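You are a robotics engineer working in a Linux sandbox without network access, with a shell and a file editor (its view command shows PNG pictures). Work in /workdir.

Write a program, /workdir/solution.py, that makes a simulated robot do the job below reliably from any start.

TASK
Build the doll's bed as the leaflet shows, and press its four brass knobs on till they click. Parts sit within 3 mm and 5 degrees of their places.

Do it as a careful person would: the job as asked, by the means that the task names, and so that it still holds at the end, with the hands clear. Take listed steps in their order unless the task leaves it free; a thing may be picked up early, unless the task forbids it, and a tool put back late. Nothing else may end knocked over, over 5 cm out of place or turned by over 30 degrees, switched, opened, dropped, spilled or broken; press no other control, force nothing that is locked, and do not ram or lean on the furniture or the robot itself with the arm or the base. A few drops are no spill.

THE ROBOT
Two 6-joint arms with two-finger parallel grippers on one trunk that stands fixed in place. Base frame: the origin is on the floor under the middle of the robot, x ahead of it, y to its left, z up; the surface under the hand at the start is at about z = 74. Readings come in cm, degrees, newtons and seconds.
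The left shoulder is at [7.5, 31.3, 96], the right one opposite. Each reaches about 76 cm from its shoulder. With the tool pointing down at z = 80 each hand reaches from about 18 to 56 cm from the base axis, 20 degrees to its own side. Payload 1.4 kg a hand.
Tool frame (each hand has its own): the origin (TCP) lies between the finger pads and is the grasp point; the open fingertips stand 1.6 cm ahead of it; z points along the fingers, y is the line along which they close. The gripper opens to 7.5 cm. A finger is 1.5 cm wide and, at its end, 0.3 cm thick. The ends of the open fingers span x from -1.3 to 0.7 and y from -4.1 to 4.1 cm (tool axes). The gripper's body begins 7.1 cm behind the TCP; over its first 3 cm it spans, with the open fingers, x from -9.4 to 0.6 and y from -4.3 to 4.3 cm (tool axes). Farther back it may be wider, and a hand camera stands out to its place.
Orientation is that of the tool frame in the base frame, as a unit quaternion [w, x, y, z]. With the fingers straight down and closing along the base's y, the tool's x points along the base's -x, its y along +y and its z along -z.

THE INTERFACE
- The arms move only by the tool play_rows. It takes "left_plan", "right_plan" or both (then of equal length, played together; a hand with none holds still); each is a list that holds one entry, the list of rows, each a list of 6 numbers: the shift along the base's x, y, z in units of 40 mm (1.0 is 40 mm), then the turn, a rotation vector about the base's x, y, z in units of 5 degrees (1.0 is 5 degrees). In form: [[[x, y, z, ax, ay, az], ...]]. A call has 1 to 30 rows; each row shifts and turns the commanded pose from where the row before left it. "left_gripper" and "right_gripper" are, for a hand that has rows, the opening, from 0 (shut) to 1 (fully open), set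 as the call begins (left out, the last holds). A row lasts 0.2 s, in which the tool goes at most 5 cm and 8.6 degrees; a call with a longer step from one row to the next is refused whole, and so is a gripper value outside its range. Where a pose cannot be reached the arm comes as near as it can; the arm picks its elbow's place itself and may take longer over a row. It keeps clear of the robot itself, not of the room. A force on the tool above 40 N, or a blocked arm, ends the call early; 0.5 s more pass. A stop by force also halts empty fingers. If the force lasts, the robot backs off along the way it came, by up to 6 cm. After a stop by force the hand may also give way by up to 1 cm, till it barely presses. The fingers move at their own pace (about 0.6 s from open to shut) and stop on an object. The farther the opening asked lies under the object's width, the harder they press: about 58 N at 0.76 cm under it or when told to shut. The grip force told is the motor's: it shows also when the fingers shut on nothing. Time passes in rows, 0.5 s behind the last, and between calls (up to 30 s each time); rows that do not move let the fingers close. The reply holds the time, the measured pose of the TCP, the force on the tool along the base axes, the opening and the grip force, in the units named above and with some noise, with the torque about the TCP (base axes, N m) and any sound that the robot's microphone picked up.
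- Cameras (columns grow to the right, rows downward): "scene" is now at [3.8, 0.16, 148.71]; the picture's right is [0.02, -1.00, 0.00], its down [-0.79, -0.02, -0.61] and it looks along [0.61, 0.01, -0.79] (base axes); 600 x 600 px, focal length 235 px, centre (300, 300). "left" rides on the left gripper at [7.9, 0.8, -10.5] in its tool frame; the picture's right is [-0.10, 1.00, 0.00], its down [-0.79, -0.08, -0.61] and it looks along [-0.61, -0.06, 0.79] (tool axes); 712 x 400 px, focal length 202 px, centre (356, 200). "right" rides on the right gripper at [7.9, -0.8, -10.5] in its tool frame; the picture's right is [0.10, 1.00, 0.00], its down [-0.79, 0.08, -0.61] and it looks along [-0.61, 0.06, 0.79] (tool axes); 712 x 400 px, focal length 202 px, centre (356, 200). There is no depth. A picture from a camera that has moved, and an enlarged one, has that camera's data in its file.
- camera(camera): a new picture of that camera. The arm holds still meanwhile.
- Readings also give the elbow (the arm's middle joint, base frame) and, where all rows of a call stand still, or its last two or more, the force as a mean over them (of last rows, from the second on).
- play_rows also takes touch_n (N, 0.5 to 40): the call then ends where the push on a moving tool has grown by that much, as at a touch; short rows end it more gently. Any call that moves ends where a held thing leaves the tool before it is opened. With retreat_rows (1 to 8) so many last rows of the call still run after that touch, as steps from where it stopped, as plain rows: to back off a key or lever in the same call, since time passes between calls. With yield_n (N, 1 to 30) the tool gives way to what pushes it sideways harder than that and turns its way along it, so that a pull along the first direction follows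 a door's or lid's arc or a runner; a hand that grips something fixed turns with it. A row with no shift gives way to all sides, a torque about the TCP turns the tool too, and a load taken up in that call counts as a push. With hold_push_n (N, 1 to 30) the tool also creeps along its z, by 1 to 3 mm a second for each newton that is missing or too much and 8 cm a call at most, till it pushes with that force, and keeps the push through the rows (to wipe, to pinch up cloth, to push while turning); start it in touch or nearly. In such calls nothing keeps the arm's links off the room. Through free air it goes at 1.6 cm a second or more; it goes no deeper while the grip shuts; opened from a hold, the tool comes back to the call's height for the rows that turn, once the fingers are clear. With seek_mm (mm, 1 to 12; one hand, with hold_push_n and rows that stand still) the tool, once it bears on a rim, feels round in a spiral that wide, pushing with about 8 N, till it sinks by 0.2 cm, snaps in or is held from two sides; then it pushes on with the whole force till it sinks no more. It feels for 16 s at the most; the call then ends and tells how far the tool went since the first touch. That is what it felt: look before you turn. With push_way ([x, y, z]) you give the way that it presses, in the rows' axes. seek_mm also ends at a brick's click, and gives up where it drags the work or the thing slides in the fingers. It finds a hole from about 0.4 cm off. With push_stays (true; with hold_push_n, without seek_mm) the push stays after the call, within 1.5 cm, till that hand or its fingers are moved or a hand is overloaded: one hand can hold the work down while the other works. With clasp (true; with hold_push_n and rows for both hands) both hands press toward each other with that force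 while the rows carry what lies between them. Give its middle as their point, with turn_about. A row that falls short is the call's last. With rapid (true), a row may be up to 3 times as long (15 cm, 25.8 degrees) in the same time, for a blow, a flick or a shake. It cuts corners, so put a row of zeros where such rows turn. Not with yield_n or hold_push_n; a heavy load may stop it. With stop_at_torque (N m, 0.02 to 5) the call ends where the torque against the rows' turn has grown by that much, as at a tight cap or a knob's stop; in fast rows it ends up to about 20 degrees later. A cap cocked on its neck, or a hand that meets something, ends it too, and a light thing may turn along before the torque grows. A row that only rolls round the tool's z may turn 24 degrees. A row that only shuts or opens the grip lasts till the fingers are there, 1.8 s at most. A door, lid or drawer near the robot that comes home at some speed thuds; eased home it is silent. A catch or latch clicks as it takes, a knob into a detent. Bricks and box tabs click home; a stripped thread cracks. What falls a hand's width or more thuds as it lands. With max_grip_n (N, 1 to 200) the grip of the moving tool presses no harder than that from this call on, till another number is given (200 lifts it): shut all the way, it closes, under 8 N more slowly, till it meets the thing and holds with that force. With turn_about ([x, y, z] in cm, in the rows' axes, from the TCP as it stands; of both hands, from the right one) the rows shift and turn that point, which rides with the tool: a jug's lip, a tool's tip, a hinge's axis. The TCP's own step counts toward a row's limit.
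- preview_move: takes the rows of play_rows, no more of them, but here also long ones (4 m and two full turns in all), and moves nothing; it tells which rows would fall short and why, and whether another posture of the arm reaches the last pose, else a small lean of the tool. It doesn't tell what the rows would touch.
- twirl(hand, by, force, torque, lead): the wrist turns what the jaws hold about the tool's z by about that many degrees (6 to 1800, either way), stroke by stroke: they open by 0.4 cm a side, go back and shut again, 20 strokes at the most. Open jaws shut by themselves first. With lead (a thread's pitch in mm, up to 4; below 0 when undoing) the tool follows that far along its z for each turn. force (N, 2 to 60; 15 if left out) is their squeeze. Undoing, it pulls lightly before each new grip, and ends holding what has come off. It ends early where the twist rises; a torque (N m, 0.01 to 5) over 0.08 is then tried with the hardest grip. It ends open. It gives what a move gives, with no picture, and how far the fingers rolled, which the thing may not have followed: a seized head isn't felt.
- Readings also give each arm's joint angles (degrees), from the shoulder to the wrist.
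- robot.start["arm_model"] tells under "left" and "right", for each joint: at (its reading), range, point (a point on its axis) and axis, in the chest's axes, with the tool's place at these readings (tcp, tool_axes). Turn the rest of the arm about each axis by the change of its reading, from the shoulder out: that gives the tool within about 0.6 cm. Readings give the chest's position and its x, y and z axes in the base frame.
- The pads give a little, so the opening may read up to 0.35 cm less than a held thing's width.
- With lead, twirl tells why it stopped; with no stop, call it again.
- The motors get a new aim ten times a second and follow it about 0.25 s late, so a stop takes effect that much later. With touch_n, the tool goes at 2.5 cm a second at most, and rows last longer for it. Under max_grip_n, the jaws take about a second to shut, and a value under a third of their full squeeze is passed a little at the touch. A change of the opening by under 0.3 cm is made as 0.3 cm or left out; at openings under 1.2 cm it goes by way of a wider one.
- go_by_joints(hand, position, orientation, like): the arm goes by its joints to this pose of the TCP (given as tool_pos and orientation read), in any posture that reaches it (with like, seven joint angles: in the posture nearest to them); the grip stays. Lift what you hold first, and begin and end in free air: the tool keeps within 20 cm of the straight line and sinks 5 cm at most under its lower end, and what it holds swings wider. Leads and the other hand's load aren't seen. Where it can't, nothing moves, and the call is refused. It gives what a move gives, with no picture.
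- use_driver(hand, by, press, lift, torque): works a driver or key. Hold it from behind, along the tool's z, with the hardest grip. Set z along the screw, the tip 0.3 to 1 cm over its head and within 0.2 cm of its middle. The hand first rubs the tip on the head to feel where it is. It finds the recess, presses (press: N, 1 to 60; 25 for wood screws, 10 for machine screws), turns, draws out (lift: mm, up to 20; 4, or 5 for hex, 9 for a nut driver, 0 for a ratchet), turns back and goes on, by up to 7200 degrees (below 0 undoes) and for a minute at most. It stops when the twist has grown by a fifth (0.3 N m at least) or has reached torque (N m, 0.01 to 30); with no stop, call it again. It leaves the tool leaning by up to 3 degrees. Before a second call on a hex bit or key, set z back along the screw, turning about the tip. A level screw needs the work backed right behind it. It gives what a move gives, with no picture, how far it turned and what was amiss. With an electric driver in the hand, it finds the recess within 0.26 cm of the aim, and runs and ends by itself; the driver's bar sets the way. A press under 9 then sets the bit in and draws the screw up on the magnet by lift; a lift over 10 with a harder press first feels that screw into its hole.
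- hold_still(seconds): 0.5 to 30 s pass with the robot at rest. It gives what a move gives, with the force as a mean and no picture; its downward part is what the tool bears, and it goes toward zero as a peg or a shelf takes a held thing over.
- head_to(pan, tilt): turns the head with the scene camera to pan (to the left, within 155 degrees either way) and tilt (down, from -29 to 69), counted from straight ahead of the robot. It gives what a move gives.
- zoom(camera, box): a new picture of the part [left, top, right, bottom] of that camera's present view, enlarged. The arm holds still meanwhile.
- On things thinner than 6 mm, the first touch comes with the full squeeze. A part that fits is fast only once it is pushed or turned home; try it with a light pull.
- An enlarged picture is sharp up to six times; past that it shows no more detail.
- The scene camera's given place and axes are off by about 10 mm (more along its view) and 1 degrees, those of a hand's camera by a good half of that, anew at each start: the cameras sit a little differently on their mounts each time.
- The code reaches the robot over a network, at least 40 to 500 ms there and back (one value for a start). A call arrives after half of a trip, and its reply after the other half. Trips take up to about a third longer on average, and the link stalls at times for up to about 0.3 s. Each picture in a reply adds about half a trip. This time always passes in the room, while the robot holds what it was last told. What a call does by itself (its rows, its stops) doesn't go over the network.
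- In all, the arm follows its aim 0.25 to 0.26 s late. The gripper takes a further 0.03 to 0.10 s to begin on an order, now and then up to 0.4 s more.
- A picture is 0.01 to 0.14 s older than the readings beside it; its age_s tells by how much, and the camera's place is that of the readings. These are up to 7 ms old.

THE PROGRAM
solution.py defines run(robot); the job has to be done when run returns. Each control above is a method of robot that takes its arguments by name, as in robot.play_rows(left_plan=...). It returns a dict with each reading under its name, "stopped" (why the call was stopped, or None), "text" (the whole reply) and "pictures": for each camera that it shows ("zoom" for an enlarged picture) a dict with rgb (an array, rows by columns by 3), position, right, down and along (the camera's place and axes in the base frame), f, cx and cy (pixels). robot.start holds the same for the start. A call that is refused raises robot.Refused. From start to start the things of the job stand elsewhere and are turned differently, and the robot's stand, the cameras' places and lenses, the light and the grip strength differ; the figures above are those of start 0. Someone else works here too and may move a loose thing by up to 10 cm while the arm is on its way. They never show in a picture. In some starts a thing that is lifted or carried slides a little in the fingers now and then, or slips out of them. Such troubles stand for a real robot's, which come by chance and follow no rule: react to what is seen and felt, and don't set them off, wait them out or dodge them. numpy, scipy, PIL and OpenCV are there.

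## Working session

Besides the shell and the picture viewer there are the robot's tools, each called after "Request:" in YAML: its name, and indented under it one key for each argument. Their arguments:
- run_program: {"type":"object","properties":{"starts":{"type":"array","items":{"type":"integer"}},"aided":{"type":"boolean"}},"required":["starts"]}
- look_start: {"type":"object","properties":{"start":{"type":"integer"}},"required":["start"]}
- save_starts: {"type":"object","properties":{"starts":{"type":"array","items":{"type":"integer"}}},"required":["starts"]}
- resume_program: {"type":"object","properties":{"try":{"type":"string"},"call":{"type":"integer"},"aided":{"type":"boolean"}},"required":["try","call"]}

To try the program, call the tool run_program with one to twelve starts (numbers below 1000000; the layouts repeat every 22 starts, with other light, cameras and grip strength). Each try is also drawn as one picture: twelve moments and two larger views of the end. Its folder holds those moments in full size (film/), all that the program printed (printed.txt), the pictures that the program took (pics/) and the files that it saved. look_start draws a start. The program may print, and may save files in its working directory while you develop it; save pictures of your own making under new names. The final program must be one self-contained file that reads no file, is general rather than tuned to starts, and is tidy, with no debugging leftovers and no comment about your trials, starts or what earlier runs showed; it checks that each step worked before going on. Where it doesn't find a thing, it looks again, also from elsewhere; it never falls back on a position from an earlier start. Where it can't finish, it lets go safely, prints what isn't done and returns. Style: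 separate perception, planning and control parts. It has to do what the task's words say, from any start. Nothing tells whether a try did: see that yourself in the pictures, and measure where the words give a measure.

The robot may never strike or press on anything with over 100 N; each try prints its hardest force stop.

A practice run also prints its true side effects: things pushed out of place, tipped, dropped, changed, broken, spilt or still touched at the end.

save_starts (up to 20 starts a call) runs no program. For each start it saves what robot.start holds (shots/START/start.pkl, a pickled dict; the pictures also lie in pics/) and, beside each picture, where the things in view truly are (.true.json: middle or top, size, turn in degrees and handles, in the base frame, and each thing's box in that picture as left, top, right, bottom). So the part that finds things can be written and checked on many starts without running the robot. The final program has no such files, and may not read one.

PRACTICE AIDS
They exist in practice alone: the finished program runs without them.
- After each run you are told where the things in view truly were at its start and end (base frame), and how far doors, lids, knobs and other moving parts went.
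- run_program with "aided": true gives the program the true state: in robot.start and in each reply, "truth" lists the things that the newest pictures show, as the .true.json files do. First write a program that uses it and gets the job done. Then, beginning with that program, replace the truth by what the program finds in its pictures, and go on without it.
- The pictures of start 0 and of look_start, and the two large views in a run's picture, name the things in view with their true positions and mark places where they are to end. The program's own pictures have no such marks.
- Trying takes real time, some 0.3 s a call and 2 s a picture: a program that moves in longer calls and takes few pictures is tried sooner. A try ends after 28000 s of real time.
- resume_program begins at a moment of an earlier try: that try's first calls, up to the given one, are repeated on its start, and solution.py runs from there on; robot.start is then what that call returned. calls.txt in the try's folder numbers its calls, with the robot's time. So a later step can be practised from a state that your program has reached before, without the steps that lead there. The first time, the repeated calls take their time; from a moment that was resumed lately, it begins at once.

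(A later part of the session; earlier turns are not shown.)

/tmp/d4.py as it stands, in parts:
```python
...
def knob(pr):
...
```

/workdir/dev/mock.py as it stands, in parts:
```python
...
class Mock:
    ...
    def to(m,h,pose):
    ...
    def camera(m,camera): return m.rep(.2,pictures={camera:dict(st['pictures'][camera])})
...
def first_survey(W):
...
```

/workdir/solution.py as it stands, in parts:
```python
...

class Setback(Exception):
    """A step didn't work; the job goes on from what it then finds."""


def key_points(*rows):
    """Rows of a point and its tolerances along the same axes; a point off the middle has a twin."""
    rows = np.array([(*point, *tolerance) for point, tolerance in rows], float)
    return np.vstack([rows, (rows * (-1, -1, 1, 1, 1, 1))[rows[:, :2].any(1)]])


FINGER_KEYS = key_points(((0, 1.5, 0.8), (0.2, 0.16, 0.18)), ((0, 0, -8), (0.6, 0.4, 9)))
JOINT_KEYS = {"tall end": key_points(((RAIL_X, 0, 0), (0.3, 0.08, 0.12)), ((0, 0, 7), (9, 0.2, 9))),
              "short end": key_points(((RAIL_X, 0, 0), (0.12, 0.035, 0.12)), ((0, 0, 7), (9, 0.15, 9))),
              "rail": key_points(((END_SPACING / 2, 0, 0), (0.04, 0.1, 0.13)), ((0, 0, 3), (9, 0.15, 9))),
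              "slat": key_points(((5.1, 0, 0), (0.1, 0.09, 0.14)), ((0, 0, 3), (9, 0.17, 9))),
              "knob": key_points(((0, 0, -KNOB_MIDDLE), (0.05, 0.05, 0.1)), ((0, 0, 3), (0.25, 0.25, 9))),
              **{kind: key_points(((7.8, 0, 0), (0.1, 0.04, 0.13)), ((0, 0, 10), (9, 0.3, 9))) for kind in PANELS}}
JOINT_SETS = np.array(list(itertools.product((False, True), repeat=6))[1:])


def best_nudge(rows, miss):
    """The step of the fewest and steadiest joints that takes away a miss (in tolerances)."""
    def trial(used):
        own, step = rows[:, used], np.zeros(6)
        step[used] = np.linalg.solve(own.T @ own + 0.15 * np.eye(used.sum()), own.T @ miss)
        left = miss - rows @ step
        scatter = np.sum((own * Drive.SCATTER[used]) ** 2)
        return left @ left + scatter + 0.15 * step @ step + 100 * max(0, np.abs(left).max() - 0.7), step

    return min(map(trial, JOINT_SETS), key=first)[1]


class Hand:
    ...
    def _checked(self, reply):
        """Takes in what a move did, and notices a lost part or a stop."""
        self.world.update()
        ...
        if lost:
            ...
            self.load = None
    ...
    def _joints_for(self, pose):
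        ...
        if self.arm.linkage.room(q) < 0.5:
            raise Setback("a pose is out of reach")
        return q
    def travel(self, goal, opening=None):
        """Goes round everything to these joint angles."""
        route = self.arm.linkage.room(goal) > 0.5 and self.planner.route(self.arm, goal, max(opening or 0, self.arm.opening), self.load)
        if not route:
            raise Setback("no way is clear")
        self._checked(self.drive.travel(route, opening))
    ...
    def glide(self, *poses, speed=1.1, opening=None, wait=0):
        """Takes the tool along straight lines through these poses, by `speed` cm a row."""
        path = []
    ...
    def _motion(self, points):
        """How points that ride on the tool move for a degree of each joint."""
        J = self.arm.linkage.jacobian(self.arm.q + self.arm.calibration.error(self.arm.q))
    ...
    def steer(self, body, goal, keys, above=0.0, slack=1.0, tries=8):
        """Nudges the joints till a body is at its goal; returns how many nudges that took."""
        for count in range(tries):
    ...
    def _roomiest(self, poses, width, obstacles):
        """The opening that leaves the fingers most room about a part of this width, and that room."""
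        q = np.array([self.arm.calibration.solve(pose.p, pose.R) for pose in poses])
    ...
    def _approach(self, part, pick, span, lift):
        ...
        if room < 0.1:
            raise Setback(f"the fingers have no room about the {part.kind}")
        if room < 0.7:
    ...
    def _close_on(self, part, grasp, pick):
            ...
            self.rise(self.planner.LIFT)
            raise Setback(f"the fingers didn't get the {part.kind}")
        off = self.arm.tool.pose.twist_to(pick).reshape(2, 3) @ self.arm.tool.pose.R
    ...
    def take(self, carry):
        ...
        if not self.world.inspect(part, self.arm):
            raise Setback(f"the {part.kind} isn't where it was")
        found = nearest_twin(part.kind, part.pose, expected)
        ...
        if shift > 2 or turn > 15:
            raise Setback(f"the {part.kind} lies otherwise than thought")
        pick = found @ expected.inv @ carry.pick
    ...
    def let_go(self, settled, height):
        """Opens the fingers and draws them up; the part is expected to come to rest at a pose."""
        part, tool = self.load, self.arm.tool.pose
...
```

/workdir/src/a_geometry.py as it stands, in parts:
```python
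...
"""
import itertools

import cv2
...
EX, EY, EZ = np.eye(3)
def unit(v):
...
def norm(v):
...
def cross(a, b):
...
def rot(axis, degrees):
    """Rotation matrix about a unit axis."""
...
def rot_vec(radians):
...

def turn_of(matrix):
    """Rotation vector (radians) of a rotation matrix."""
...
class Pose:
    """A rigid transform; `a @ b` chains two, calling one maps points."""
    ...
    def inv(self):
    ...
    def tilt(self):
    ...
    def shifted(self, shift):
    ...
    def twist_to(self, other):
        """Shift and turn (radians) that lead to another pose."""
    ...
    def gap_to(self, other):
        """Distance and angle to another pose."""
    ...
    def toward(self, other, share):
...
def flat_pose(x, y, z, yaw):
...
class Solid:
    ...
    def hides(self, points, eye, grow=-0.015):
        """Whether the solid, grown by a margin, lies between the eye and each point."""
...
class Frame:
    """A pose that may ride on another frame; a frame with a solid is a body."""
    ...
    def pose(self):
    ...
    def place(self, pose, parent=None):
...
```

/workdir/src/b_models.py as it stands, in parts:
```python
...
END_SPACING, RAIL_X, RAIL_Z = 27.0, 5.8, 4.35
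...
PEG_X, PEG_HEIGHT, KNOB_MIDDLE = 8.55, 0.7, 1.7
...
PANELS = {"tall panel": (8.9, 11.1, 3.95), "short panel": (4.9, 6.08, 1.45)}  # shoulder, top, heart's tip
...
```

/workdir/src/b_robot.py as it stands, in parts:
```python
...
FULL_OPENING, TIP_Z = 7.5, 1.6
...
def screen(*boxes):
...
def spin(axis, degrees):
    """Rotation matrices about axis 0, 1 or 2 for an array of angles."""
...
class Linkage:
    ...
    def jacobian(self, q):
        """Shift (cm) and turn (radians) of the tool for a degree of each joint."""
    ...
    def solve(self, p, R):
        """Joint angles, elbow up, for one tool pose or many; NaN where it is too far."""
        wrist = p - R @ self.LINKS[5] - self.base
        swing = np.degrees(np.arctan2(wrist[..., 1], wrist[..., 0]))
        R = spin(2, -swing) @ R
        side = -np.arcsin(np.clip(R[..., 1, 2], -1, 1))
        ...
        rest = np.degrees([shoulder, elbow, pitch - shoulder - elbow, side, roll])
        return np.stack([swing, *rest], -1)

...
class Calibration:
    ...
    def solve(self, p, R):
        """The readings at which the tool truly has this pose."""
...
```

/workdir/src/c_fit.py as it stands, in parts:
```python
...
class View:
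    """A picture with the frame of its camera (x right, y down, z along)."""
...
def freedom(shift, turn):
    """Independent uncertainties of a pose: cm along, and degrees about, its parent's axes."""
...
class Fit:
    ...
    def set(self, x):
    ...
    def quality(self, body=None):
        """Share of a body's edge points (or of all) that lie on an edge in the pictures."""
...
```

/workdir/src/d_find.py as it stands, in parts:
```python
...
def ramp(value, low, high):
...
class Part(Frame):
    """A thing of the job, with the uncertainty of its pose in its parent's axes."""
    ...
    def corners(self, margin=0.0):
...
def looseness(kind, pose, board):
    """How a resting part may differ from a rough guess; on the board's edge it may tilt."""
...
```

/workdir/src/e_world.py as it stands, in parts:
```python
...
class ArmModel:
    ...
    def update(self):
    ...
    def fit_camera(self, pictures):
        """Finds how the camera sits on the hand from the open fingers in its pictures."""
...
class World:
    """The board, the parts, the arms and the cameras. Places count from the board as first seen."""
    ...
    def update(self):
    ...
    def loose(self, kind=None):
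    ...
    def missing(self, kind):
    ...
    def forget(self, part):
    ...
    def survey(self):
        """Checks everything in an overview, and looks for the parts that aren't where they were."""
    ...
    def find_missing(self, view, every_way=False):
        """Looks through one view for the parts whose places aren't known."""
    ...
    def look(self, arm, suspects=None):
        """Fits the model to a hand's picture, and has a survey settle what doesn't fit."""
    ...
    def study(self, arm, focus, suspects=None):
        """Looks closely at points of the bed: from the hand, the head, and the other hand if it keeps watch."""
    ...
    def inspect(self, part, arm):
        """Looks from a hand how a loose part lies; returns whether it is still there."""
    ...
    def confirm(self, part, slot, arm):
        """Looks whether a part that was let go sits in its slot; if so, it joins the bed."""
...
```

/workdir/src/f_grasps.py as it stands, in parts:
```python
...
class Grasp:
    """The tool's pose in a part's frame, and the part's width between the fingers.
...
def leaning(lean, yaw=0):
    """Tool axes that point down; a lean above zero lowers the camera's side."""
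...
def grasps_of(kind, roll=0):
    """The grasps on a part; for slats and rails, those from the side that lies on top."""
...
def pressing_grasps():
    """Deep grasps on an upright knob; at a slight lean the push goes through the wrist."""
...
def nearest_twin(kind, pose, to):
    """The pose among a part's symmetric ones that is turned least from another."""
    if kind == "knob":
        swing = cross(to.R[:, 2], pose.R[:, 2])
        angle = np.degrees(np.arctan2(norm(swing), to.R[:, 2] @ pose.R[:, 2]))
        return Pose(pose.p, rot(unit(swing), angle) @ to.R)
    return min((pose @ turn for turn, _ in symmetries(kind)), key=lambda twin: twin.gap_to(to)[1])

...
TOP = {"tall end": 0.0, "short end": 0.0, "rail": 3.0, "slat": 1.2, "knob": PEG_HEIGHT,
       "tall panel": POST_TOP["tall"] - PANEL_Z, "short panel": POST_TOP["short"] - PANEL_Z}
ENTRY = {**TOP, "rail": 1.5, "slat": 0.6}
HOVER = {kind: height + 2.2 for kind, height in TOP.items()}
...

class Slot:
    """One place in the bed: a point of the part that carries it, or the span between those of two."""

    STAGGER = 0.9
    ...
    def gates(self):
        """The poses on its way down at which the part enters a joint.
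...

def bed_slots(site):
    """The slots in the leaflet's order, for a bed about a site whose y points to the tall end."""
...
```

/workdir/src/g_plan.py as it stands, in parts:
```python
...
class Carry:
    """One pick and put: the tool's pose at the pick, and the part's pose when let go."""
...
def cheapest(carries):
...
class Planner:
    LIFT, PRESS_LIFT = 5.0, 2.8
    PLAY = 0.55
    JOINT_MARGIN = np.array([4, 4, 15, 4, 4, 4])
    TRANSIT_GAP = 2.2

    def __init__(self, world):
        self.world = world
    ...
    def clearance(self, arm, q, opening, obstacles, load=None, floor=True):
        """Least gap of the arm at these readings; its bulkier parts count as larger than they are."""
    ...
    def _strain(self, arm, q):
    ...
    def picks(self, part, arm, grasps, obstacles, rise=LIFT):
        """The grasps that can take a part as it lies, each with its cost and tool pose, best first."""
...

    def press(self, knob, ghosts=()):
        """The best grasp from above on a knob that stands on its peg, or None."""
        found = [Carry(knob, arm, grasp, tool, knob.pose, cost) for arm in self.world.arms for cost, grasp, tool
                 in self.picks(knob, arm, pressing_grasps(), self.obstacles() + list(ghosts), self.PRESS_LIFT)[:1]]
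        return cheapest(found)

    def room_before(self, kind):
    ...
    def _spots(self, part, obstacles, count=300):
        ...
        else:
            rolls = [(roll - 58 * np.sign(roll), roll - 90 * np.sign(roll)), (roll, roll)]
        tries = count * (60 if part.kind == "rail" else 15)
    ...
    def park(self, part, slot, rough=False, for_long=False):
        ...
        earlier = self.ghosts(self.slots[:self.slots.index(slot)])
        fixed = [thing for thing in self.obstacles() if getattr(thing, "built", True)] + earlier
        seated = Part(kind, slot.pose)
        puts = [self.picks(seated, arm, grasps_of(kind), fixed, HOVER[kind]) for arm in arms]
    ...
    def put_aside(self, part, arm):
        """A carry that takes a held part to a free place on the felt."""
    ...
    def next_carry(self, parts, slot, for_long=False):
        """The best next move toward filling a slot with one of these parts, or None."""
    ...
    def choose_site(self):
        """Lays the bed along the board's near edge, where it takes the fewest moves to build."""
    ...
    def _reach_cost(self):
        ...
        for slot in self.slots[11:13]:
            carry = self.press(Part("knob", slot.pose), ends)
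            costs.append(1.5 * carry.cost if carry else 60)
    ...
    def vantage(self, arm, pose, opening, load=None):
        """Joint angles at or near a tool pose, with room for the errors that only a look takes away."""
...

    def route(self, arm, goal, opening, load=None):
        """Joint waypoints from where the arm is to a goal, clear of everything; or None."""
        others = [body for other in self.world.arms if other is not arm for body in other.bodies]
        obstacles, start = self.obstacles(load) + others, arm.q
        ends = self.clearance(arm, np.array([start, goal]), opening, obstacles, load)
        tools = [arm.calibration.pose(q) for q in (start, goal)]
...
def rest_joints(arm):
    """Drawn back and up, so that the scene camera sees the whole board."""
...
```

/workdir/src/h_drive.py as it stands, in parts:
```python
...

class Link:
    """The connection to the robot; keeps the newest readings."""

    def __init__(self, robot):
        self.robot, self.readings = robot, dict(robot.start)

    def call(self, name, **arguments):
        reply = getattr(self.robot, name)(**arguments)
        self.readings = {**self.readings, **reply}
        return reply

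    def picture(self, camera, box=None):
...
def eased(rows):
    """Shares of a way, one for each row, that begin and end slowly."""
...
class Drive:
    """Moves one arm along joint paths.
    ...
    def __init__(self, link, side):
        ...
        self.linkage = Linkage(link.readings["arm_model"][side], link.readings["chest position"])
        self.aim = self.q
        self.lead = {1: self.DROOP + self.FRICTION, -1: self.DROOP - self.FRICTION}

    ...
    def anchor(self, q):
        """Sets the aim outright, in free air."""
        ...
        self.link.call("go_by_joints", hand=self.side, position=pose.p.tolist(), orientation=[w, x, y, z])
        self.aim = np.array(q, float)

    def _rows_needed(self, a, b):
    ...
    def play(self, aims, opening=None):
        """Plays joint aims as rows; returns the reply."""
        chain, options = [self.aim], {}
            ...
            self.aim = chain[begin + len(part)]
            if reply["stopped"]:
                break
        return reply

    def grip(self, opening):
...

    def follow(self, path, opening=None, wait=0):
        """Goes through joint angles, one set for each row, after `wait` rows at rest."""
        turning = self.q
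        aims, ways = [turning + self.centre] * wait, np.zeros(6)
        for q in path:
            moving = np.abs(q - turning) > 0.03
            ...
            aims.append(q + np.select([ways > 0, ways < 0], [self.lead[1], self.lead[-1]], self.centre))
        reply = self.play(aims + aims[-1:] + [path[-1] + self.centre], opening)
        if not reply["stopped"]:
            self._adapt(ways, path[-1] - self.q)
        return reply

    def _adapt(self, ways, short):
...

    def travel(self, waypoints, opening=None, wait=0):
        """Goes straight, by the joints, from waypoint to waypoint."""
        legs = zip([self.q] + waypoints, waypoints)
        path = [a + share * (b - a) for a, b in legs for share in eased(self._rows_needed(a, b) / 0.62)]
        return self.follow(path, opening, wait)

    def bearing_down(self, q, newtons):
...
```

```bash
cd /workdir && python - <<'EOF'
def sub(path, old, new, count=1):
    s=open(path).read(); assert old in s,(path,old[:60]); open(path,'w').write(s.replace(old,new,count))
P='src/g_plan.py'
sub(P,'''        fixed = [thing for thing in self.obstacles() if getattr(thing, "built", True)] + earlier
''','''        fixed = self.obstacles(*self.world.loose(), self.world.holder) + earlier
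''')
sub(P,'roll - 58 * np.sign(roll)','roll - 53 * np.sign(roll)')
sub(P,'''    def press(self, knob, ghosts=()):
        """The best grasp from above on a knob that stands on its peg, or None."""
        found = [Carry(knob, arm, grasp, tool, knob.pose, cost) for arm in self.world.arms for cost, grasp, tool
                 in self.picks(knob, arm, pressing_grasps(), self.obstacles() + list(ghosts), self.PRESS_LIFT)[:1]]
        return cheapest(found)
''','''    def handle(self, part, ghosts=()):
        """The best grasp on a part of the bed, to press it or to shift it; or None."""
        grasps = pressing_grasps() if part.kind == "knob" else grasps_of(part.kind)
        return cheapest(Carry(part, arm, grasp, tool, part.pose, cost) for arm in self.world.arms for cost, grasp, tool
                        in self.picks(part, arm, grasps, self.obstacles() + list(ghosts), self.LOW_LIFT)[:1])
''')
sub(P,'LIFT, PRESS_LIFT = 5.0, 2.8','LIFT, LOW_LIFT = 5.0, 2.8')
sub(P,'carry = self.press(Part("knob", slot.pose), ends)','carry = self.handle(Part("knob", slot.pose), ends)')
sub(P,'''    def route(self, arm, goal, opening, load=None):
        """Joint waypoints from where the arm is to a goal, clear of everything; or None."""
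        others = [body for other in self.world.arms if other is not arm for body in other.bodies]
        obstacles, start = self.obstacles(load) + others, arm.q
''','''    def _other_arm(self, arm):
        return [body for other in self.world.arms if other is not arm for body in other.bodies]

    def lookout(self, arm, slot):
        """Joint angles from which the idle arm's camera sees a joint from the side, or None."""
        focus = joint_points(slot.kind, slot.gates[0]) + EZ * 0.3
        middle, side = focus.mean(0), np.sign(arm.linkage.base[1])
        bearing, height, away, roll = (values.ravel() for values in np.meshgrid(
            side * np.arange(45, 151, 15), (15, 25, 35, 47), (30, 38, 48, 60), (-45, 0, 45)))
        R = spin(2, bearing + 180) @ spin(1, 90 + height) @ spin(2, roll)
        ways, R = -R[..., 2], R @ rot(EY, 18)
        eyes = middle + ways * away[:, None]
        q = arm.calibration.solve(eyes - R @ arm.camera.local.p, R)
        sight = unit(self.world.scene.pose.p - middle)
        merit = np.linalg.norm(cross(ways, sight), axis=1) * np.minimum(1, 42 / away) - 0.15 * self._strain(arm, q)
        q, eyes, merit = (values[np.isfinite(merit)] for values in (q, eyes, merit))
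        if not len(q):
            return None
        working = self._other_arm(arm)
        screens = working + [part for part in self.world.parts
                             if part.slot and part.slot not in slot.supports]
        points, eyes = np.tile(focus, (len(q), 1)), np.repeat(eyes, len(focus), 0)
        hidden = np.any([body.solid.hides(body.pose.inv(points), body.pose.inv(eyes), 0.4) for body in screens], 0)
        merit -= 0.6 * hidden.reshape(len(q), -1).mean(1) + 0.0008 * np.abs(q - arm.q).max(1)
        lowered = [Frame(body.pose.shifted(-EZ * HOVER[slot.kind]), None, body.solid) for body in working]
        beam = Frame(Pose(middle, nearest_twin("knob", Pose(R=np.c_[EX, EY, sight]), Pose()).R), None, self.BEAM)
        gaps = self.clearance(arm, q, arm.opening, self.obstacles() + working + lowered + [beam])
        merit -= 0.2 * ramp(gaps, 9, 5)
        return q[np.argmax(np.where(gaps > 5, merit, -np.inf))] if gaps.max() > 5 else None

    def route(self, arm, goal, opening, load=None):
        """Joint waypoints from where the arm is to a goal, clear of everything; or None."""
        obstacles, start = self.obstacles(load) + self._other_arm(arm), arm.q
''')
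sub(P,'''    TRANSIT_GAP = 2.2
''','''    TRANSIT_GAP = 2.2
    BEAM = screen((-6, 6, -10, 10, 0, 70))  # along the scene camera's line of sight
''')
sub(P,'''Frame(Pose(middle, nearest_twin("knob", Pose(R=np.c_[EX, EY, sight]), Pose()).R), None, self.BEAM)''','''Frame(Pose(middle, swing(EZ, sight)), None, self.BEAM)''')
sub('src/a_geometry.py','''def turn_of(matrix):''','''def swing(a, b):
    """The least rotation that takes one unit vector to another."""
    axis = cross(a, b)
    return rot(unit(axis), np.degrees(np.arctan2(norm(axis), a @ b)))


def turn_of(matrix):''')
sub('src/f_grasps.py','''        swing = cross(to.R[:, 2], pose.R[:, 2])
        angle = np.degrees(np.arctan2(norm(swing), to.R[:, 2] @ pose.R[:, 2]))
        return Pose(pose.p, rot(unit(swing), angle) @ to.R)
''','''        return Pose(pose.p, swing(to.R[:, 2], pose.R[:, 2]) @ to.R)
''')
sub('src/b_robot.py','''        swing = np.degrees(np.arctan2(wrist[..., 1], wrist[..., 0]))
        R = spin(2, -swing) @ R''','''        heading = np.degrees(np.arctan2(wrist[..., 1], wrist[..., 0]))
        R = spin(2, -heading) @ R''')
sub('src/b_robot.py','np.stack([swing, *rest], -1)','np.stack([heading, *rest], -1)')
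sub('src/f_grasps.py','''

class Slot:''','''

def key_points(*rows):
    """Rows of a point and its tolerances along the same axes; a point off the middle has a twin."""
    rows = np.array([(*point, *tolerance) for point, tolerance in rows], float)
    return np.vstack([rows, (rows * (-1, -1, 1, 1, 1, 1))[rows[:, :2].any(1)]])


# What counts in lining up: the points that meet the joint, and one above them for the tilt.
FINGER_KEYS = key_points(((0, 1.5, 0.8), (0.2, 0.16, 0.18)), ((0, 0, -8), (0.6, 0.4, 9)))
JOINT_KEYS = {"tall end": key_points(((RAIL_X, 0, 0), (0.3, 0.08, 0.12)), ((0, 0, 7), (9, 0.2, 9))),
              "short end": key_points(((RAIL_X, 0, 0), (0.07, 0.06, 0.12)), ((0, 0, 7), (9, 0.15, 9))),
              "rail": key_points(((END_SPACING / 2, 0, 0), (0.04, 0.11, 0.17)), ((0, 0, 3), (9, 0.15, 9))),
              "slat": key_points(((5.1, 0, 0), (0.11, 0.1, 0.2)), ((0, 0, 3), (9, 0.17, 9))),
              "knob": key_points(((0, 0, -KNOB_MIDDLE), (0.05, 0.05, 0.17)), ((0, 0, 3), (0.25, 0.25, 9))),
              **{kind: key_points(((7.8, 0, 0), (0.1, 0.04, 0.18)), ((0, 0, 10), (9, 0.3, 9))) for kind in PANELS}}


def joint_points(kind, pose):
    """The points at which a part at this pose meets its joint."""
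    keys = JOINT_KEYS[kind]
    return pose(keys[keys[:, 5] < 1, :3])


class Slot:''')

D='src/h_drive.py'
sub(D,'''class Link:
    """The connection to the robot; keeps the newest readings."""

    def __init__(self, robot):
        self.robot, self.readings = robot, dict(robot.start)

    def call(self, name, **arguments):
        reply = getattr(self.robot, name)(**arguments)
        self.readings = {**self.readings, **reply}
        return reply
''','''class Setback(Exception):
    """A step didn't work; the job goes on from what it then finds."""


class Link:
    """The connection to the robot; keeps the newest readings and counts the clicks heard."""

    def __init__(self, robot):
        self.robot, self.readings, self.clicks = robot, dict(robot.start), 0

    def call(self, name, **arguments):
        try:
            reply = getattr(self.robot, name)(**arguments)
        except self.robot.Refused as refusal:
            raise Setback(f"{name} was refused: {refusal}") from refusal
        self.readings = {**self.readings, **reply}
        self.clicks += any(line.startswith("heard") and ("snap" in line or "click" in line)
                           for line in reply["text"].splitlines())
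        return reply
''')
sub(D,'''        self.aim = self.q
        self.lead''','''        self.aim, self.adrift = self.q, True
        self.lead''')
sub(D,'''        self.aim = np.array(q, float)
''','''        self.aim, self.adrift = np.array(q, float), False
''')
sub(D,'''        """Plays joint aims as rows; returns the reply."""''','''        """Plays joint aims as rows; returns why the arm stopped short, or None."""''')
sub(D,'''            if reply["stopped"]:
                break
        return reply
''','''            if reply["stopped"] or "out of reach" in reply["text"]:
                self.aim, self.adrift = self.q, True
                return reply["stopped"] or "a pose was out of reach"
        return None
''')
sub(D,'''    def follow(self, path, opening=None, wait=0):
        """Goes through joint angles, one set for each row, after `wait` rows at rest."""
        turning = self.q
        aims, ways = [turning + self.centre] * wait, np.zeros(6)
''','''    def follow(self, path, opening=None, adapt=True):
        """Goes through joint angles, one set for each row."""
        turning, aims, ways = self.q, [], np.zeros(6)
''')
sub(D,'''        reply = self.play(aims + aims[-1:] + [path[-1] + self.centre], opening)
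        if not reply["stopped"]:
            self._adapt(ways, path[-1] - self.q)
        return reply
''','''        stopped = self.play(aims + aims[-1:] + [path[-1] + self.centre], opening)
        if adapt and not stopped:
            self._adapt(ways, path[-1] - self.q)
        return stopped
''')
sub(D,'''    def travel(self, waypoints, opening=None, wait=0):
        """Goes straight, by the joints, from waypoint to waypoint."""
''','''    def travel(self, waypoints, opening=None):
        """Goes straight, by the joints, from waypoint to waypoint."""
        if self.adrift:
            self.anchor(self.q - (0, 3, 0, 0, 0, 0))
''')
sub(D,'return self.follow(path, opening, wait)','return self.follow(path, opening)')
EOF
cat > src/i_hand.py <<'EOF'


# ======================================================================================
# Control: what a hand does with a part
# ======================================================================================

JOINT_SETS = np.array(list(itertools.product((False, True), repeat=6))[1:])


def best_nudge(rows, miss):
    """The step of the fewest and steadiest joints that takes away a miss (in tolerances)."""
    def trial(used):
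        own, step = rows[:, used], np.zeros(6)
        step[used] = np.linalg.solve(own.T @ own + 0.15 * np.eye(used.sum()), own.T @ miss)
        left = miss - rows @ step
        scatter = np.sum((own * Drive.SCATTER[used]) ** 2)
        return left @ left + scatter + 0.15 * step @ step + 100 * max(0, np.abs(left).max() - 0.7), step

    return min(map(trial, JOINT_SETS), key=first)[1]


class Hand:
    GATE, BITE, DROP = 0.4, 0.45, 0.17
    IN_GRIP = freedom((0.35, 0.06, 0.35), (0.8, 4, 0.8))
    BALL_IN_GRIP = freedom((0.25, 0.06, 0.25), 6)
    PRESS_STEPS = (12, 18, 24, 30, 35, 40, 46, 52)

    def __init__(self, world, planner, arm):
        self.world, self.planner, self.arm, self.drive = world, planner, arm, arm.drive
        self.load, self.grasp = None, None

    # ---- moving -----------------------------------------------------------------------

    def _checked(self, stopped):
        """Takes in what a move did, and notices a lost part or a stop."""
        self.world.update()
        if self.load is not None and self.arm.opening < self.grasp.width - 0.45:
            part, self.load = self.load, None
            self.world.forget(part)
            raise Setback(f"the {part.kind} left the fingers")
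        if stopped:
            raise Setback(f"the arm stopped: {stopped}")

    def _joints_for(self, pose):
        q = self.arm.calibration.solve(pose.p, pose.R)
        if self.arm.linkage.room(q) < 0.5:
            raise Setback("a pose is out of reach")
        return q

    def travel(self, goal, opening=None):
        """Goes round everything to these joint angles."""
        widest = max(opening or 0, self.arm.opening)
        route = self.arm.linkage.room(goal) > 0.5 and self.planner.route(self.arm, goal, widest, self.load)
        if not route:
            raise Setback("no way is clear")
        self._checked(self.drive.travel(route, opening))

    def go_near(self, pose, opening=None):
        self.travel(self.planner.vantage(self.arm, pose, opening or self.arm.opening, self.load), opening)

    def glide(self, *poses, speed=1.1, opening=None):
        """Takes the tool along straight lines through these poses, by `speed` cm a row."""
        path = []
        for a, b in zip((self.arm.tool.pose, *poses), poses):
            shift, turn = a.gap_to(b)
            path += [self._joints_for(a.toward(b, share)) for share in eased(max(shift, turn / 4) / speed)]
        self._checked(self.drive.follow(path, opening))

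    def rise(self, height):
        """Goes straight up, as far as the arm reaches."""
        tool = self.arm.tool.pose
        within = [pose for pose in (tool.shifted(EZ * height * share) for share in (1, 0.8, 0.6, 0.4))
                  if self.arm.linkage.room(self.arm.calibration.solve(pose.p, pose.R)) > 0.5]
        if within:
            self.glide(within[0])

    def rest(self):
        if np.abs(self.arm.q - rest_joints(self.arm)).max() > 5:
            self.travel(rest_joints(self.arm))

    def keep_watch(self, slot):
        """Turns the hand's camera on a joint that the other hand is about to fill."""
        q = self.planner.lookout(self.arm, slot)
        route = q is not None and self.planner.route(self.arm, q, FULL_OPENING)
        if route:
            self._checked(self.drive.travel(route, FULL_OPENING))
            self.world.look(self.arm)

    def _motion(self, points):
        """How points that ride on the tool move for a degree of each joint."""
        J = self.arm.linkage.jacobian(self.arm.q + self.arm.calibration.error(self.arm.q))
        return J[:3].T + cross(J[3:].T[None], (points - self.arm.tool.pose.p)[:, None])

    def _miss(self, body, goal, keys, above=0.0):
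        """How the joints move key points, and how far those are off, in tolerances.

        A body that is to wait `above` its goal has to be where the shoulder alone would take it there.
        """
        points = body.pose(keys[:, :3])
        motion, miss = self._motion(points), goal(keys[:, :3]) - points
        if above:
            slant = motion[:, 1] / motion[:, 1, 2:] - EZ
            miss = miss - slant * miss[:, 2:] + EZ * above
            motion = motion - slant[:, None] * motion[..., 2:]
        rows = np.swapaxes(motion @ goal.R / keys[:, None, 3:], 1, 2).reshape(-1, 6)
        return rows, (miss @ goal.R / keys[:, 3:]).ravel()

    def error(self, body, goal, keys, above=0.0):
        return np.abs(self._miss(body, goal, keys, above)[1]).max()

    def steer(self, body, goal, keys, above=0.0, slack=1.0, tries=8):
        """Nudges the joints till a body is at its goal; returns how many nudges that took."""
        for count in range(tries):
            rows, miss = self._miss(body, goal, keys, above)
            if np.abs(miss).max() <= slack * (1 + 0.04 * count):
                return count
            self._checked(self.drive.follow([self.arm.q + best_nudge(rows / slack, miss / slack)]))
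        return tries

    def _dip(self, body, level):
        """Takes a body's origin to a level by the shoulder alone, the steadiest way up or down."""
        sign = np.sign(level - body.pose.p[2])
        for _ in range(3):
            way = level - body.pose.p[2]
            if way * sign < 0.1:
                break
            step = way / self._motion(body.pose.p[None])[0, 1, 2]
            path = [self.arm.q + (0, step * share, 0, 0, 0, 0) for share in (0.5, 1)]
            self._checked(self.drive.follow(path, adapt=False))

    def _roomiest(self, poses, width, obstacles):
        """The opening that leaves the fingers most room about a part of this width, and that room."""
        q = np.array([self.arm.calibration.solve(pose.p, pose.R) for pose in poses])
        openings = width + np.array([0.9, 1.2, 1.6, 2.1, 2.8])
        gaps = [min(np.nan_to_num(self.planner.clearance(self.arm, q, opening, obstacles, floor=False)).min(),
                    (opening - width) / 2) for opening in openings]
        return openings[np.argmax(gaps)], max(gaps)

    # ---- taking -----------------------------------------------------------------------

    def _approach(self, part, pick, span, lift):
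        """Comes down till the open fingers stand about a part; where room is short, by stages."""
        poses = [pick.shifted(EZ * lift * share) for share in (0, 0.3, 0.6)]
        board = [self.world.board] * bool(part.corners()[:, 2].min() < self.world.BOARD_LEVEL - 0.5)
        opening, room = self._roomiest(poses, span, self.planner.obstacles(part) + board)
        if room < 0.05:
            raise Setback(f"the fingers have no room about the {part.kind}")
        stages = [min(lift, 3.2), 1.4] if room < 0.7 else []
        self.glide(pick.shifted(EZ * (lift - 0.6)), pick.shifted(EZ * (stages + [0])[0]), opening=opening)
        for height, below in zip(stages, stages[1:] + [0]):
            self.steer(self.arm.tool, pick.shifted(EZ * height), FINGER_KEYS, slack=1.2, tries=3)
            self.glide(pick.shifted(EZ * below), speed=0.6)
        self.steer(self.arm.tool, pick, FINGER_KEYS, tries=4)
        if self.error(self.arm.tool, pick, FINGER_KEYS) > 2.5:
            self.rise(lift)
            raise Setback(f"something keeps the fingers from the {part.kind}")

    def _close_on(self, part, grasp, pick):
        self._checked(self.drive.grip(0))
        if not -0.4 < self.arm.opening - grasp.width < 0.35 and not (grasp.rough and self.arm.opening > 1):
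            self._checked(self.drive.grip(grasp.span + 1.2))
            self.rise(self.planner.LIFT)
            raise Setback(f"the fingers didn't get the {part.kind}")
        off = self.arm.tool.pose.twist_to(pick).reshape(2, 3) @ self.arm.tool.pose.R
        part.parent, part.local = self.arm.tool, Pose(off[0] * (1, 0, 1), rot_vec(off[1] * EY)) @ grasp.local.inv
        part.doubt = self.BALL_IN_GRIP if part.kind == "knob" else self.IN_GRIP
        self.load, self.grasp = part, Grasp(grasp.local, min(grasp.width, self.arm.opening + 0.05), 0)

    def take(self, carry):
        part, grasp, lift = carry.part, carry.grasp, self.planner.LIFT
        expected = part.pose
        self.go_near(carry.pick.shifted(EZ * lift), grasp.span + 2)
        if not self.world.inspect(part, self.arm):
            raise Setback(f"the {part.kind} isn't where it was")
        found = nearest_twin(part.kind, part.pose, expected)
        shift, turn = expected.gap_to(found)
        if shift > 2 or turn > 15:
            raise Setback(f"the {part.kind} lies otherwise than thought")
        pick = found @ expected.inv @ carry.pick
        self._approach(part, pick, grasp.span, lift)
        self._close_on(part, grasp, pick)
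        self.rise(lift)

    def _reach_for(self, carry):
        """Brings the open fingers about a part of the bed; returns the tool's pose for it."""
        part, expected, lift = carry.part, carry.part.pose, self.planner.LOW_LIFT
        self.go_near(carry.pick.shifted(EZ * lift), carry.grasp.width + 2.4)
        if self.world.study(self.arm, part.corners()).quality(part) < self.world.POOR:
            if part.kind == "knob":
                self.world.forget(part)
            raise Setback(f"the {part.kind} isn't where it was put")
        pick = nearest_twin(part.kind, part.pose, expected) @ expected.inv @ carry.pick
        self._approach(part, pick, carry.grasp.width, lift)
        self.steer(self.arm.tool, pick, FINGER_KEYS, slack=0.6, tries=4)
        return pick

    # ---- putting ----------------------------------------------------------------------

    def _tool_for(self, pose, height=0.0):
        return nearest_twin(self.load.kind, pose, self.load.pose).shifted(EZ * height) @ self.load.local.inv

    def bring(self, carry, height):
        """Carries the held part to some height over where it is to be let go."""
        tool = carry.release.shifted(EZ * height) @ self.load.local.inv
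        shift, turn = self.arm.tool.pose.gap_to(tool)
        if norm((tool.p - self.arm.tool.pose.p)[:2]) < 1.5 and turn < 10:
            self.glide(tool)
        else:
            self.go_near(tool)

    def let_go(self, settled, height):
        """Opens the fingers and draws them up; the part is expected to come to rest at a pose."""
        part, tool = self.load, self.arm.tool.pose
        poses = [tool.shifted(EZ * height * share) for share in (0, 0.3, 0.6)]
        opening, _ = self._roomiest(poses, self.grasp.width, self.planner.obstacles(part))
        self.load = None
        part.place(settled)
        part.doubt = looseness(part.kind, settled, self.world.board) * 0.4
        self._checked(self.drive.grip(opening))
        self.rise(height)

    def set_down(self, carry):
        part, lift = self.load, self.planner.LIFT
        self.bring(carry, lift)
        self.world.look(self.arm, {part: part.doubt})
        goal = self._tool_for(carry.release, 0.2)
        self.glide(goal.shifted(EZ * (lift - 1)), goal)
        self.steer(self.arm.tool, goal, FINGER_KEYS * (1, 1, 1, 2, 3, 1), tries=3)
        self.let_go(carry.settled, lift)

    def _study(self, slot):
        """Looks closely at the held part and its joint."""
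        part = self.load
        focus = np.vstack([joint_points(part.kind, pose) for pose in (slot.gates[0], part.pose)])
        for leeway in (1, 3):
            fit = self.world.study(self.arm, focus, {part: part.doubt * leeway})
            if min(fit.quality(body) for body in [part] + [s.part for s in slot.supports]) > self.world.POOR:
                return
        raise Setback(f"the {part.kind} or its joint isn't where it should show")

    def _gate(self, slot, k):
        return nearest_twin(slot.kind, slot.gates[k], self.load.pose)

    def _line_up(self, slot, k):
        """Brings the held part to wait just over a gate, till a look finds it there."""
        part, keys = self.load, JOINT_KEYS[slot.kind]
        lift, above = (EZ * self.DROP, 0) if part.family == "end" else (0, self.GATE)
        for _ in range(4):
            if self.steer(part, self._gate(slot, k).shifted(lift), keys, above):
                self._study(slot)
            if self.error(part, self._gate(slot, k).shifted(lift), keys, above) < 1.4:
                return

    def _enter(self, slot, k):
        """Lowers the held part a little way through a gate; returns whether it went in."""
        part = self.load
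        self._dip(part, slot.gates[k].p[2] - self.BITE)
        self._study(slot)
        gate = self._gate(slot, k)
        off = (joint_points(part.kind, part.pose) - joint_points(part.kind, gate)) @ gate.R
        if off[:, 2].max() < -0.17 and np.abs(off[:, :2]).max() < 0.4:
            return True
        self._dip(part, gate.p[2] + self.GATE)
        self._study(slot)
        return False

    def _insert(self, slot):
        """Takes the held part from over its slot through all its gates; returns whether it went."""
        part, over = self.load, TOP[slot.kind] - ENTRY[slot.kind]
        self._study(slot)
        self.glide(self._tool_for(slot.gates[0], over + 1.7), self._tool_for(slot.gates[0], over + 0.7))
        self._study(slot)
        if over:
            keys = JOINT_KEYS[slot.kind].copy()
            keys[:, 3:] = np.maximum(keys[:, 3:], 0.11)
            self.steer(part, self._gate(slot, 0).shifted(EZ * (over + 0.55)), keys, tries=5)
            self.glide(self._tool_for(slot.gates[0], self.GATE + 0.1), speed=0.5)
            self._study(slot)
        for k in range(len(slot.gates)):
            for _ in range(4):
                self._line_up(slot, k)
                if part.family == "end" or self._enter(slot, k):
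                    break
            else:
                return False
        return True

    def seat(self, slot):
        """Puts the held part in its slot and lets go, or else lifts it clear; returns which."""
        part, inside = self.load, False
        try:
            inside = self._insert(slot)
        finally:
            if self.load is not None and not inside:
                self.rise(max(slot.pose.p[2] + HOVER[part.kind] - part.pose.p[2], 0.5))
        if inside:
            height = part.pose.p[2] - slot.pose.p[2]
            if height > 0.45 and part.family != "knob":
                for level in np.linspace(height, 0.3, int(height / 3) + 2)[1:]:
                    self.glide(self._tool_for(slot.pose, level), speed=0.6)
            self.let_go(nearest_twin(part.kind, slot.pose, part.pose), self.planner.LIFT - 1.5 * (part.kind == "knob"))
        return inside

    # ---- working on the bed -----------------------------------------------------------

    def square(self, carry, slot):
        """Shifts the end in a slot sideways into line, by itself or by its panel."""
        part, end, before = carry.part, slot.part, carry.part.pose
        self._close_on(part, carry.grasp, self._reach_for(carry))
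        part.place(nearest_twin(part.kind, part.pose, before), self.arm.tool)
        keys, height = JOINT_KEYS[end.kind], part.slot.pose.p[2] - slot.pose.p[2]
        try:
            for _ in range(5):
                self._study(part.slot)
                if abs(skew(slot)) < 0.07:
                    break
                play = end.pose.inv(part.pose.p)[0]
                self.steer(part, slot.pose @ Pose((play, 0, height + self.DROP)), keys, tries=4)
        finally:
            if self.load is not None:
                self.let_go(flat_pose(*part.pose.p[:2], part.slot.pose.p[2], part.pose.yaw), self.planner.LIFT)

    def press(self, carry):
        """Takes a knob that stands on its peg from above and bears down on it till it clicks."""
        self._reach_for(carry)
        self._checked(self.drive.grip(0))
        if abs(self.arm.opening - carry.grasp.width) < 0.4:
            q, clicks = self.arm.q, self.world.link.clicks
            for newtons in self.PRESS_STEPS:
                stopped = self.drive.play([q + self.drive.centre + self.drive.bearing_down(q, newtons)] * 2)
                if stopped or self.world.link.clicks > clicks:
                    break
            self.drive.play(np.linspace(self.drive.aim, q + self.drive.centre, 4)[1:])
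        self._checked(self.drive.grip(carry.grasp.width + 2))
        self.rise(self.planner.LOW_LIFT + 1)
EOF
cat > src/j_job.py <<'EOF'


# ======================================================================================
# The job
# ======================================================================================

class Job:
    ATTEMPTS = 9
    SKEW_ALLOWED, SKEW_AT_THE_END = 0.22, 0.14

    def __init__(self, robot):
        link = Link(robot)
        self.world = World(link, [Drive(link, side) for side in ("left", "right")])
        self.planner = Planner(self.world)
        self.hands = {arm: Hand(self.world, self.planner, arm) for arm in self.world.arms}
        self.pressed = set()

    def rest(self, but=None):
        for arm, hand in self.hands.items():
            if arm is not but:
                hand.rest()

    def hand(self, arm):
        """One arm's hand, with the other arm out of its way."""
        self.rest(but=arm)
        return self.hands[arm]

    def prepare(self):
        """Finds the board and the parts, and how the arms and their cameras truly stand."""
        world = self.world
        for arm in world.arms:
            arm.drive.anchor(arm.q - (0, 8, 0, 0, 0, 0))
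            arm.drive.travel([rest_joints(arm)], FULL_OPENING)
        if not world.first_survey():
            raise Setback("the board isn't in sight")
        for arm in world.arms:
            side = np.sign(arm.linkage.base[1])
            for k, (x, y, z, yaw) in enumerate(((40, side * 10, 102, -side * 30),
                                                (42, np.clip(world.board.pose.p[1], -8, 8) + side * 28, 97, 0))):
                self.hand(arm).travel(arm.calibration.solve(np.array([x, y, z]), leaning(10, yaw)))
                picture = world.link.picture(arm.side)
                if k == 0:
                    arm.fit_camera([world.start_pictures[arm.side], picture])
                view = View(picture, arm.camera)
                world.fit([view])
                world.find_missing(view)
        self.planner.choose_site()
        world.bed.local = self.planner.slots[0].pose.toward(self.planner.slots[1].pose, 0.5)

    def search(self, kind):
        """Looks for a missing part with each hand from above."""
        world = self.world
        for arm, y, x in itertools.product(world.arms, (30, 8, 52), (40, 28)):
            q = arm.calibration.solve(np.array([x, y * np.sign(arm.linkage.base[1]), 103]), leaning(5))
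            if world.missing(kind) and arm.linkage.room(q) > 3 and self.planner.route(arm, q, arm.opening):
                self.hand(arm).travel(q)
                world.find_missing(world.look(arm), every_way=True)

    def take_stock(self):
        """After a setback: empties the hands, draws them back and checks where everything is."""
        for arm, hand in self.hands.items():
            if hand.load is not None:
                hand.set_down(self.planner.put_aside(hand.load, arm))
        self.rest()
        self.world.survey()

    def move(self, carry, slot):
        """Takes a part to a free place, or to its slot while the other hand's camera watches."""
        hand = self.hand(carry.arm)
        hand.take(carry)
        if carry.settled is not None:
            hand.set_down(carry)
            return
        for attempt in range(4 if carry.part.family == "panel" else 2):
            hand.bring(carry, HOVER[slot.kind])
            for other in self.hands.values():
                if other is not hand and attempt == 0 and slot.kind != "tall end":
                    other.keep_watch(slot)
            if hand.seat(slot):
                break
        else:
            raise Setback(f"the {slot.name} doesn't go in")
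        if not self.world.confirm(carry.part, slot, carry.arm):
            raise Setback(f"the {slot.name} isn't in its place")

    def make_room(self):
        """Moves one loose part out of the bed's way; returns whether there was one."""
        for part in filter(self.planner.in_the_way, self.world.loose()):
            slot = [slot for slot in self.planner.slots if slot.kind == part.kind][-1]
            carry = self.planner.next_carry([part], slot, for_long=True)
            if carry:
                self.move(carry, slot)
                return True
        return False

    def fill(self, slot):
        """Makes one move toward filling a slot."""
        if slot is self.planner.slots[0] and self.make_room():
            return
        carry = self.planner.next_carry(self.world.loose(slot.kind), slot)
        if carry is None:
            self.search(slot.kind)
            raise Setback(f"no {slot.kind} was within reach")
        self.move(carry, slot)

    def square(self, slot):
        """Brings the short end back in line with the tall one."""
        panel = [other for other in self.planner.slots if other.kind == "short panel" and other.part]
        held = (panel + [slot])[0]
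        carry = self.planner.handle(held.part)
        if carry is None:
            raise Setback(f"the {held.name} can't be reached")
        try:
            self.hand(carry.arm).square(carry, slot)
        finally:
            if held.part is not None and held.part.parent is None:
                self.world.confirm(carry.part, held, carry.arm)

    def press(self, slot):
        carry, clicks = self.planner.handle(slot.part), self.world.link.clicks
        if carry is None:
            raise Setback(f"the {slot.name} can't be reached from above")
        try:
            self.hand(carry.arm).press(carry)
        finally:
            if self.world.link.clicks > clicks:
                self.pressed.add(slot)
        self.world.study(carry.arm, slot.part.corners())

    def next_step(self):
        """The first thing that the bed still needs, as a method and its slot; or None."""
        slots = self.planner.slots
        todo = [(self.fill if slot.part is None else self.press, slot) for slot in slots
                if slot.part is None or slot.kind == "knob" and slot not in self.pressed]
        allowed = self.SKEW_ALLOWED if todo else self.SKEW_AT_THE_END
        pressing = todo and todo[0][0] == self.press
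        if slots[0].part and slots[1].part and abs(skew(slots[1])) > allowed and not pressing:
            return self.square, slots[1]
        return todo[0] if todo else None

    def build(self):
        """Builds the bed in the leaflet's order; returns the step at which it had to give up, or None."""
        self.prepare()
        attempts, unsure = collections.Counter(), False
        while True:
            step = self.next_step()
            if step is None and not unsure:
                return None
            stage = step, sum(slot.part is not None for slot in self.planner.slots)
            attempts[stage] += 1
            if attempts[stage] > self.ATTEMPTS + 5 * (stage[1] == 0):
                return step
            try:
                if unsure:
                    self.take_stock()
                    attempts[stage] -= 1
                else:
                    step[0](step[1])
                unsure = False
            except Setback as setback:
                print(f"Setback: {setback}.")
                unsure = True


def run(robot):
    job = Job(robot)
    undone = job.build()
    job.rest()
    print(f"Not done: {undone[1].name}." if undone else "The bed is built.")
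EOF
python - <<'EOF'
def sub(path, old, new, count=1):
    s=open(path).read(); assert old in s,(path,old[:60]); open(path,'w').write(s.replace(old,new,count))
sub('/workdir/src/a_geometry.py','import itertools\n','import collections\nimport itertools\n')
sub('/workdir/src/f_grasps.py','''def bed_slots(site):''','''def skew(slot):
    """How far the part in a slot stands to one side of it."""
    return slot.pose.inv(slot.part.pose.p)[0]


def bed_slots(site):''')
EOF
cat dev/mock.py; cat dev/rp.py; cat dev/dry.py
```

```text
"""Runs solution.py (with harness) on a kinematic mock with blind, trusting perception."""
import sys,os; sys.path.insert(0,'/workdir/dev')
import dry as D, numpy as np, pickle, json
s=int(sys.argv[1]); os.makedirs('/tmp/mock',exist_ok=True); os.chdir('/tmp/mock')
G={'__name__':'sol'}; exec(compile(open('/workdir/solution.py').read(),'/workdir/solution.py','exec'),G); globals().update(G)
st=pickle.load(open(f'/workdir/shots/{s}/start.pkl','rb')); rng=np.random.default_rng(0)
class Mock:
    Refused=RuntimeError
    def __init__(m):
        m.start=st; m.r={k:v for k,v in st.items() if k not in('pictures','arm_model')}; m.L={h:Linkage(st['arm_model'][h],st['chest position']) for h in('left','right')}
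        m.q={h:L.from_reading(st[h+'_joint angles']) for h,L in m.L.items()}; m.cmd={h:m.L[h].pose(m.q[h]) for h in m.L}
    def to(m,h,pose):
        m.cmd[h]=pose; a=m.L[h].solve(pose.p,pose.R); assert np.isfinite(a).all(),'unreachable aim'
        F=Drive.FRICTION+rng.normal(size=6)*Drive.SCATTER*.7; a=a-Drive.DROOP; m.q[h]=np.clip(m.q[h],a-F,a+F)
    def rep(m,dt,**k):
        m.r['time']+=dt
        for h,L in m.L.items():
            p=L.pose(m.q[h]); x,y,z,w=Rotation.from_matrix(p.R).as_quat(); a=np.zeros(7); a[L.LISTED]=m.q[h]*L.signs+L.UPRIGHT
            m.r.update({h+'_tool_pos':p.p.round(2),h+'_orientation':[w,x,y,z],h+'_joint angles':a.round(1)})
        return {**m.r,'text':'','stopped':None,**k}
    def go_by_joints(m,hand,position,orientation):
        w,x,y,z=orientation; m.to(hand,Pose(position,Rotation.from_quat([x,y,z,w]).as_matrix())); return m.rep(1)
    def play_rows(m,**k):
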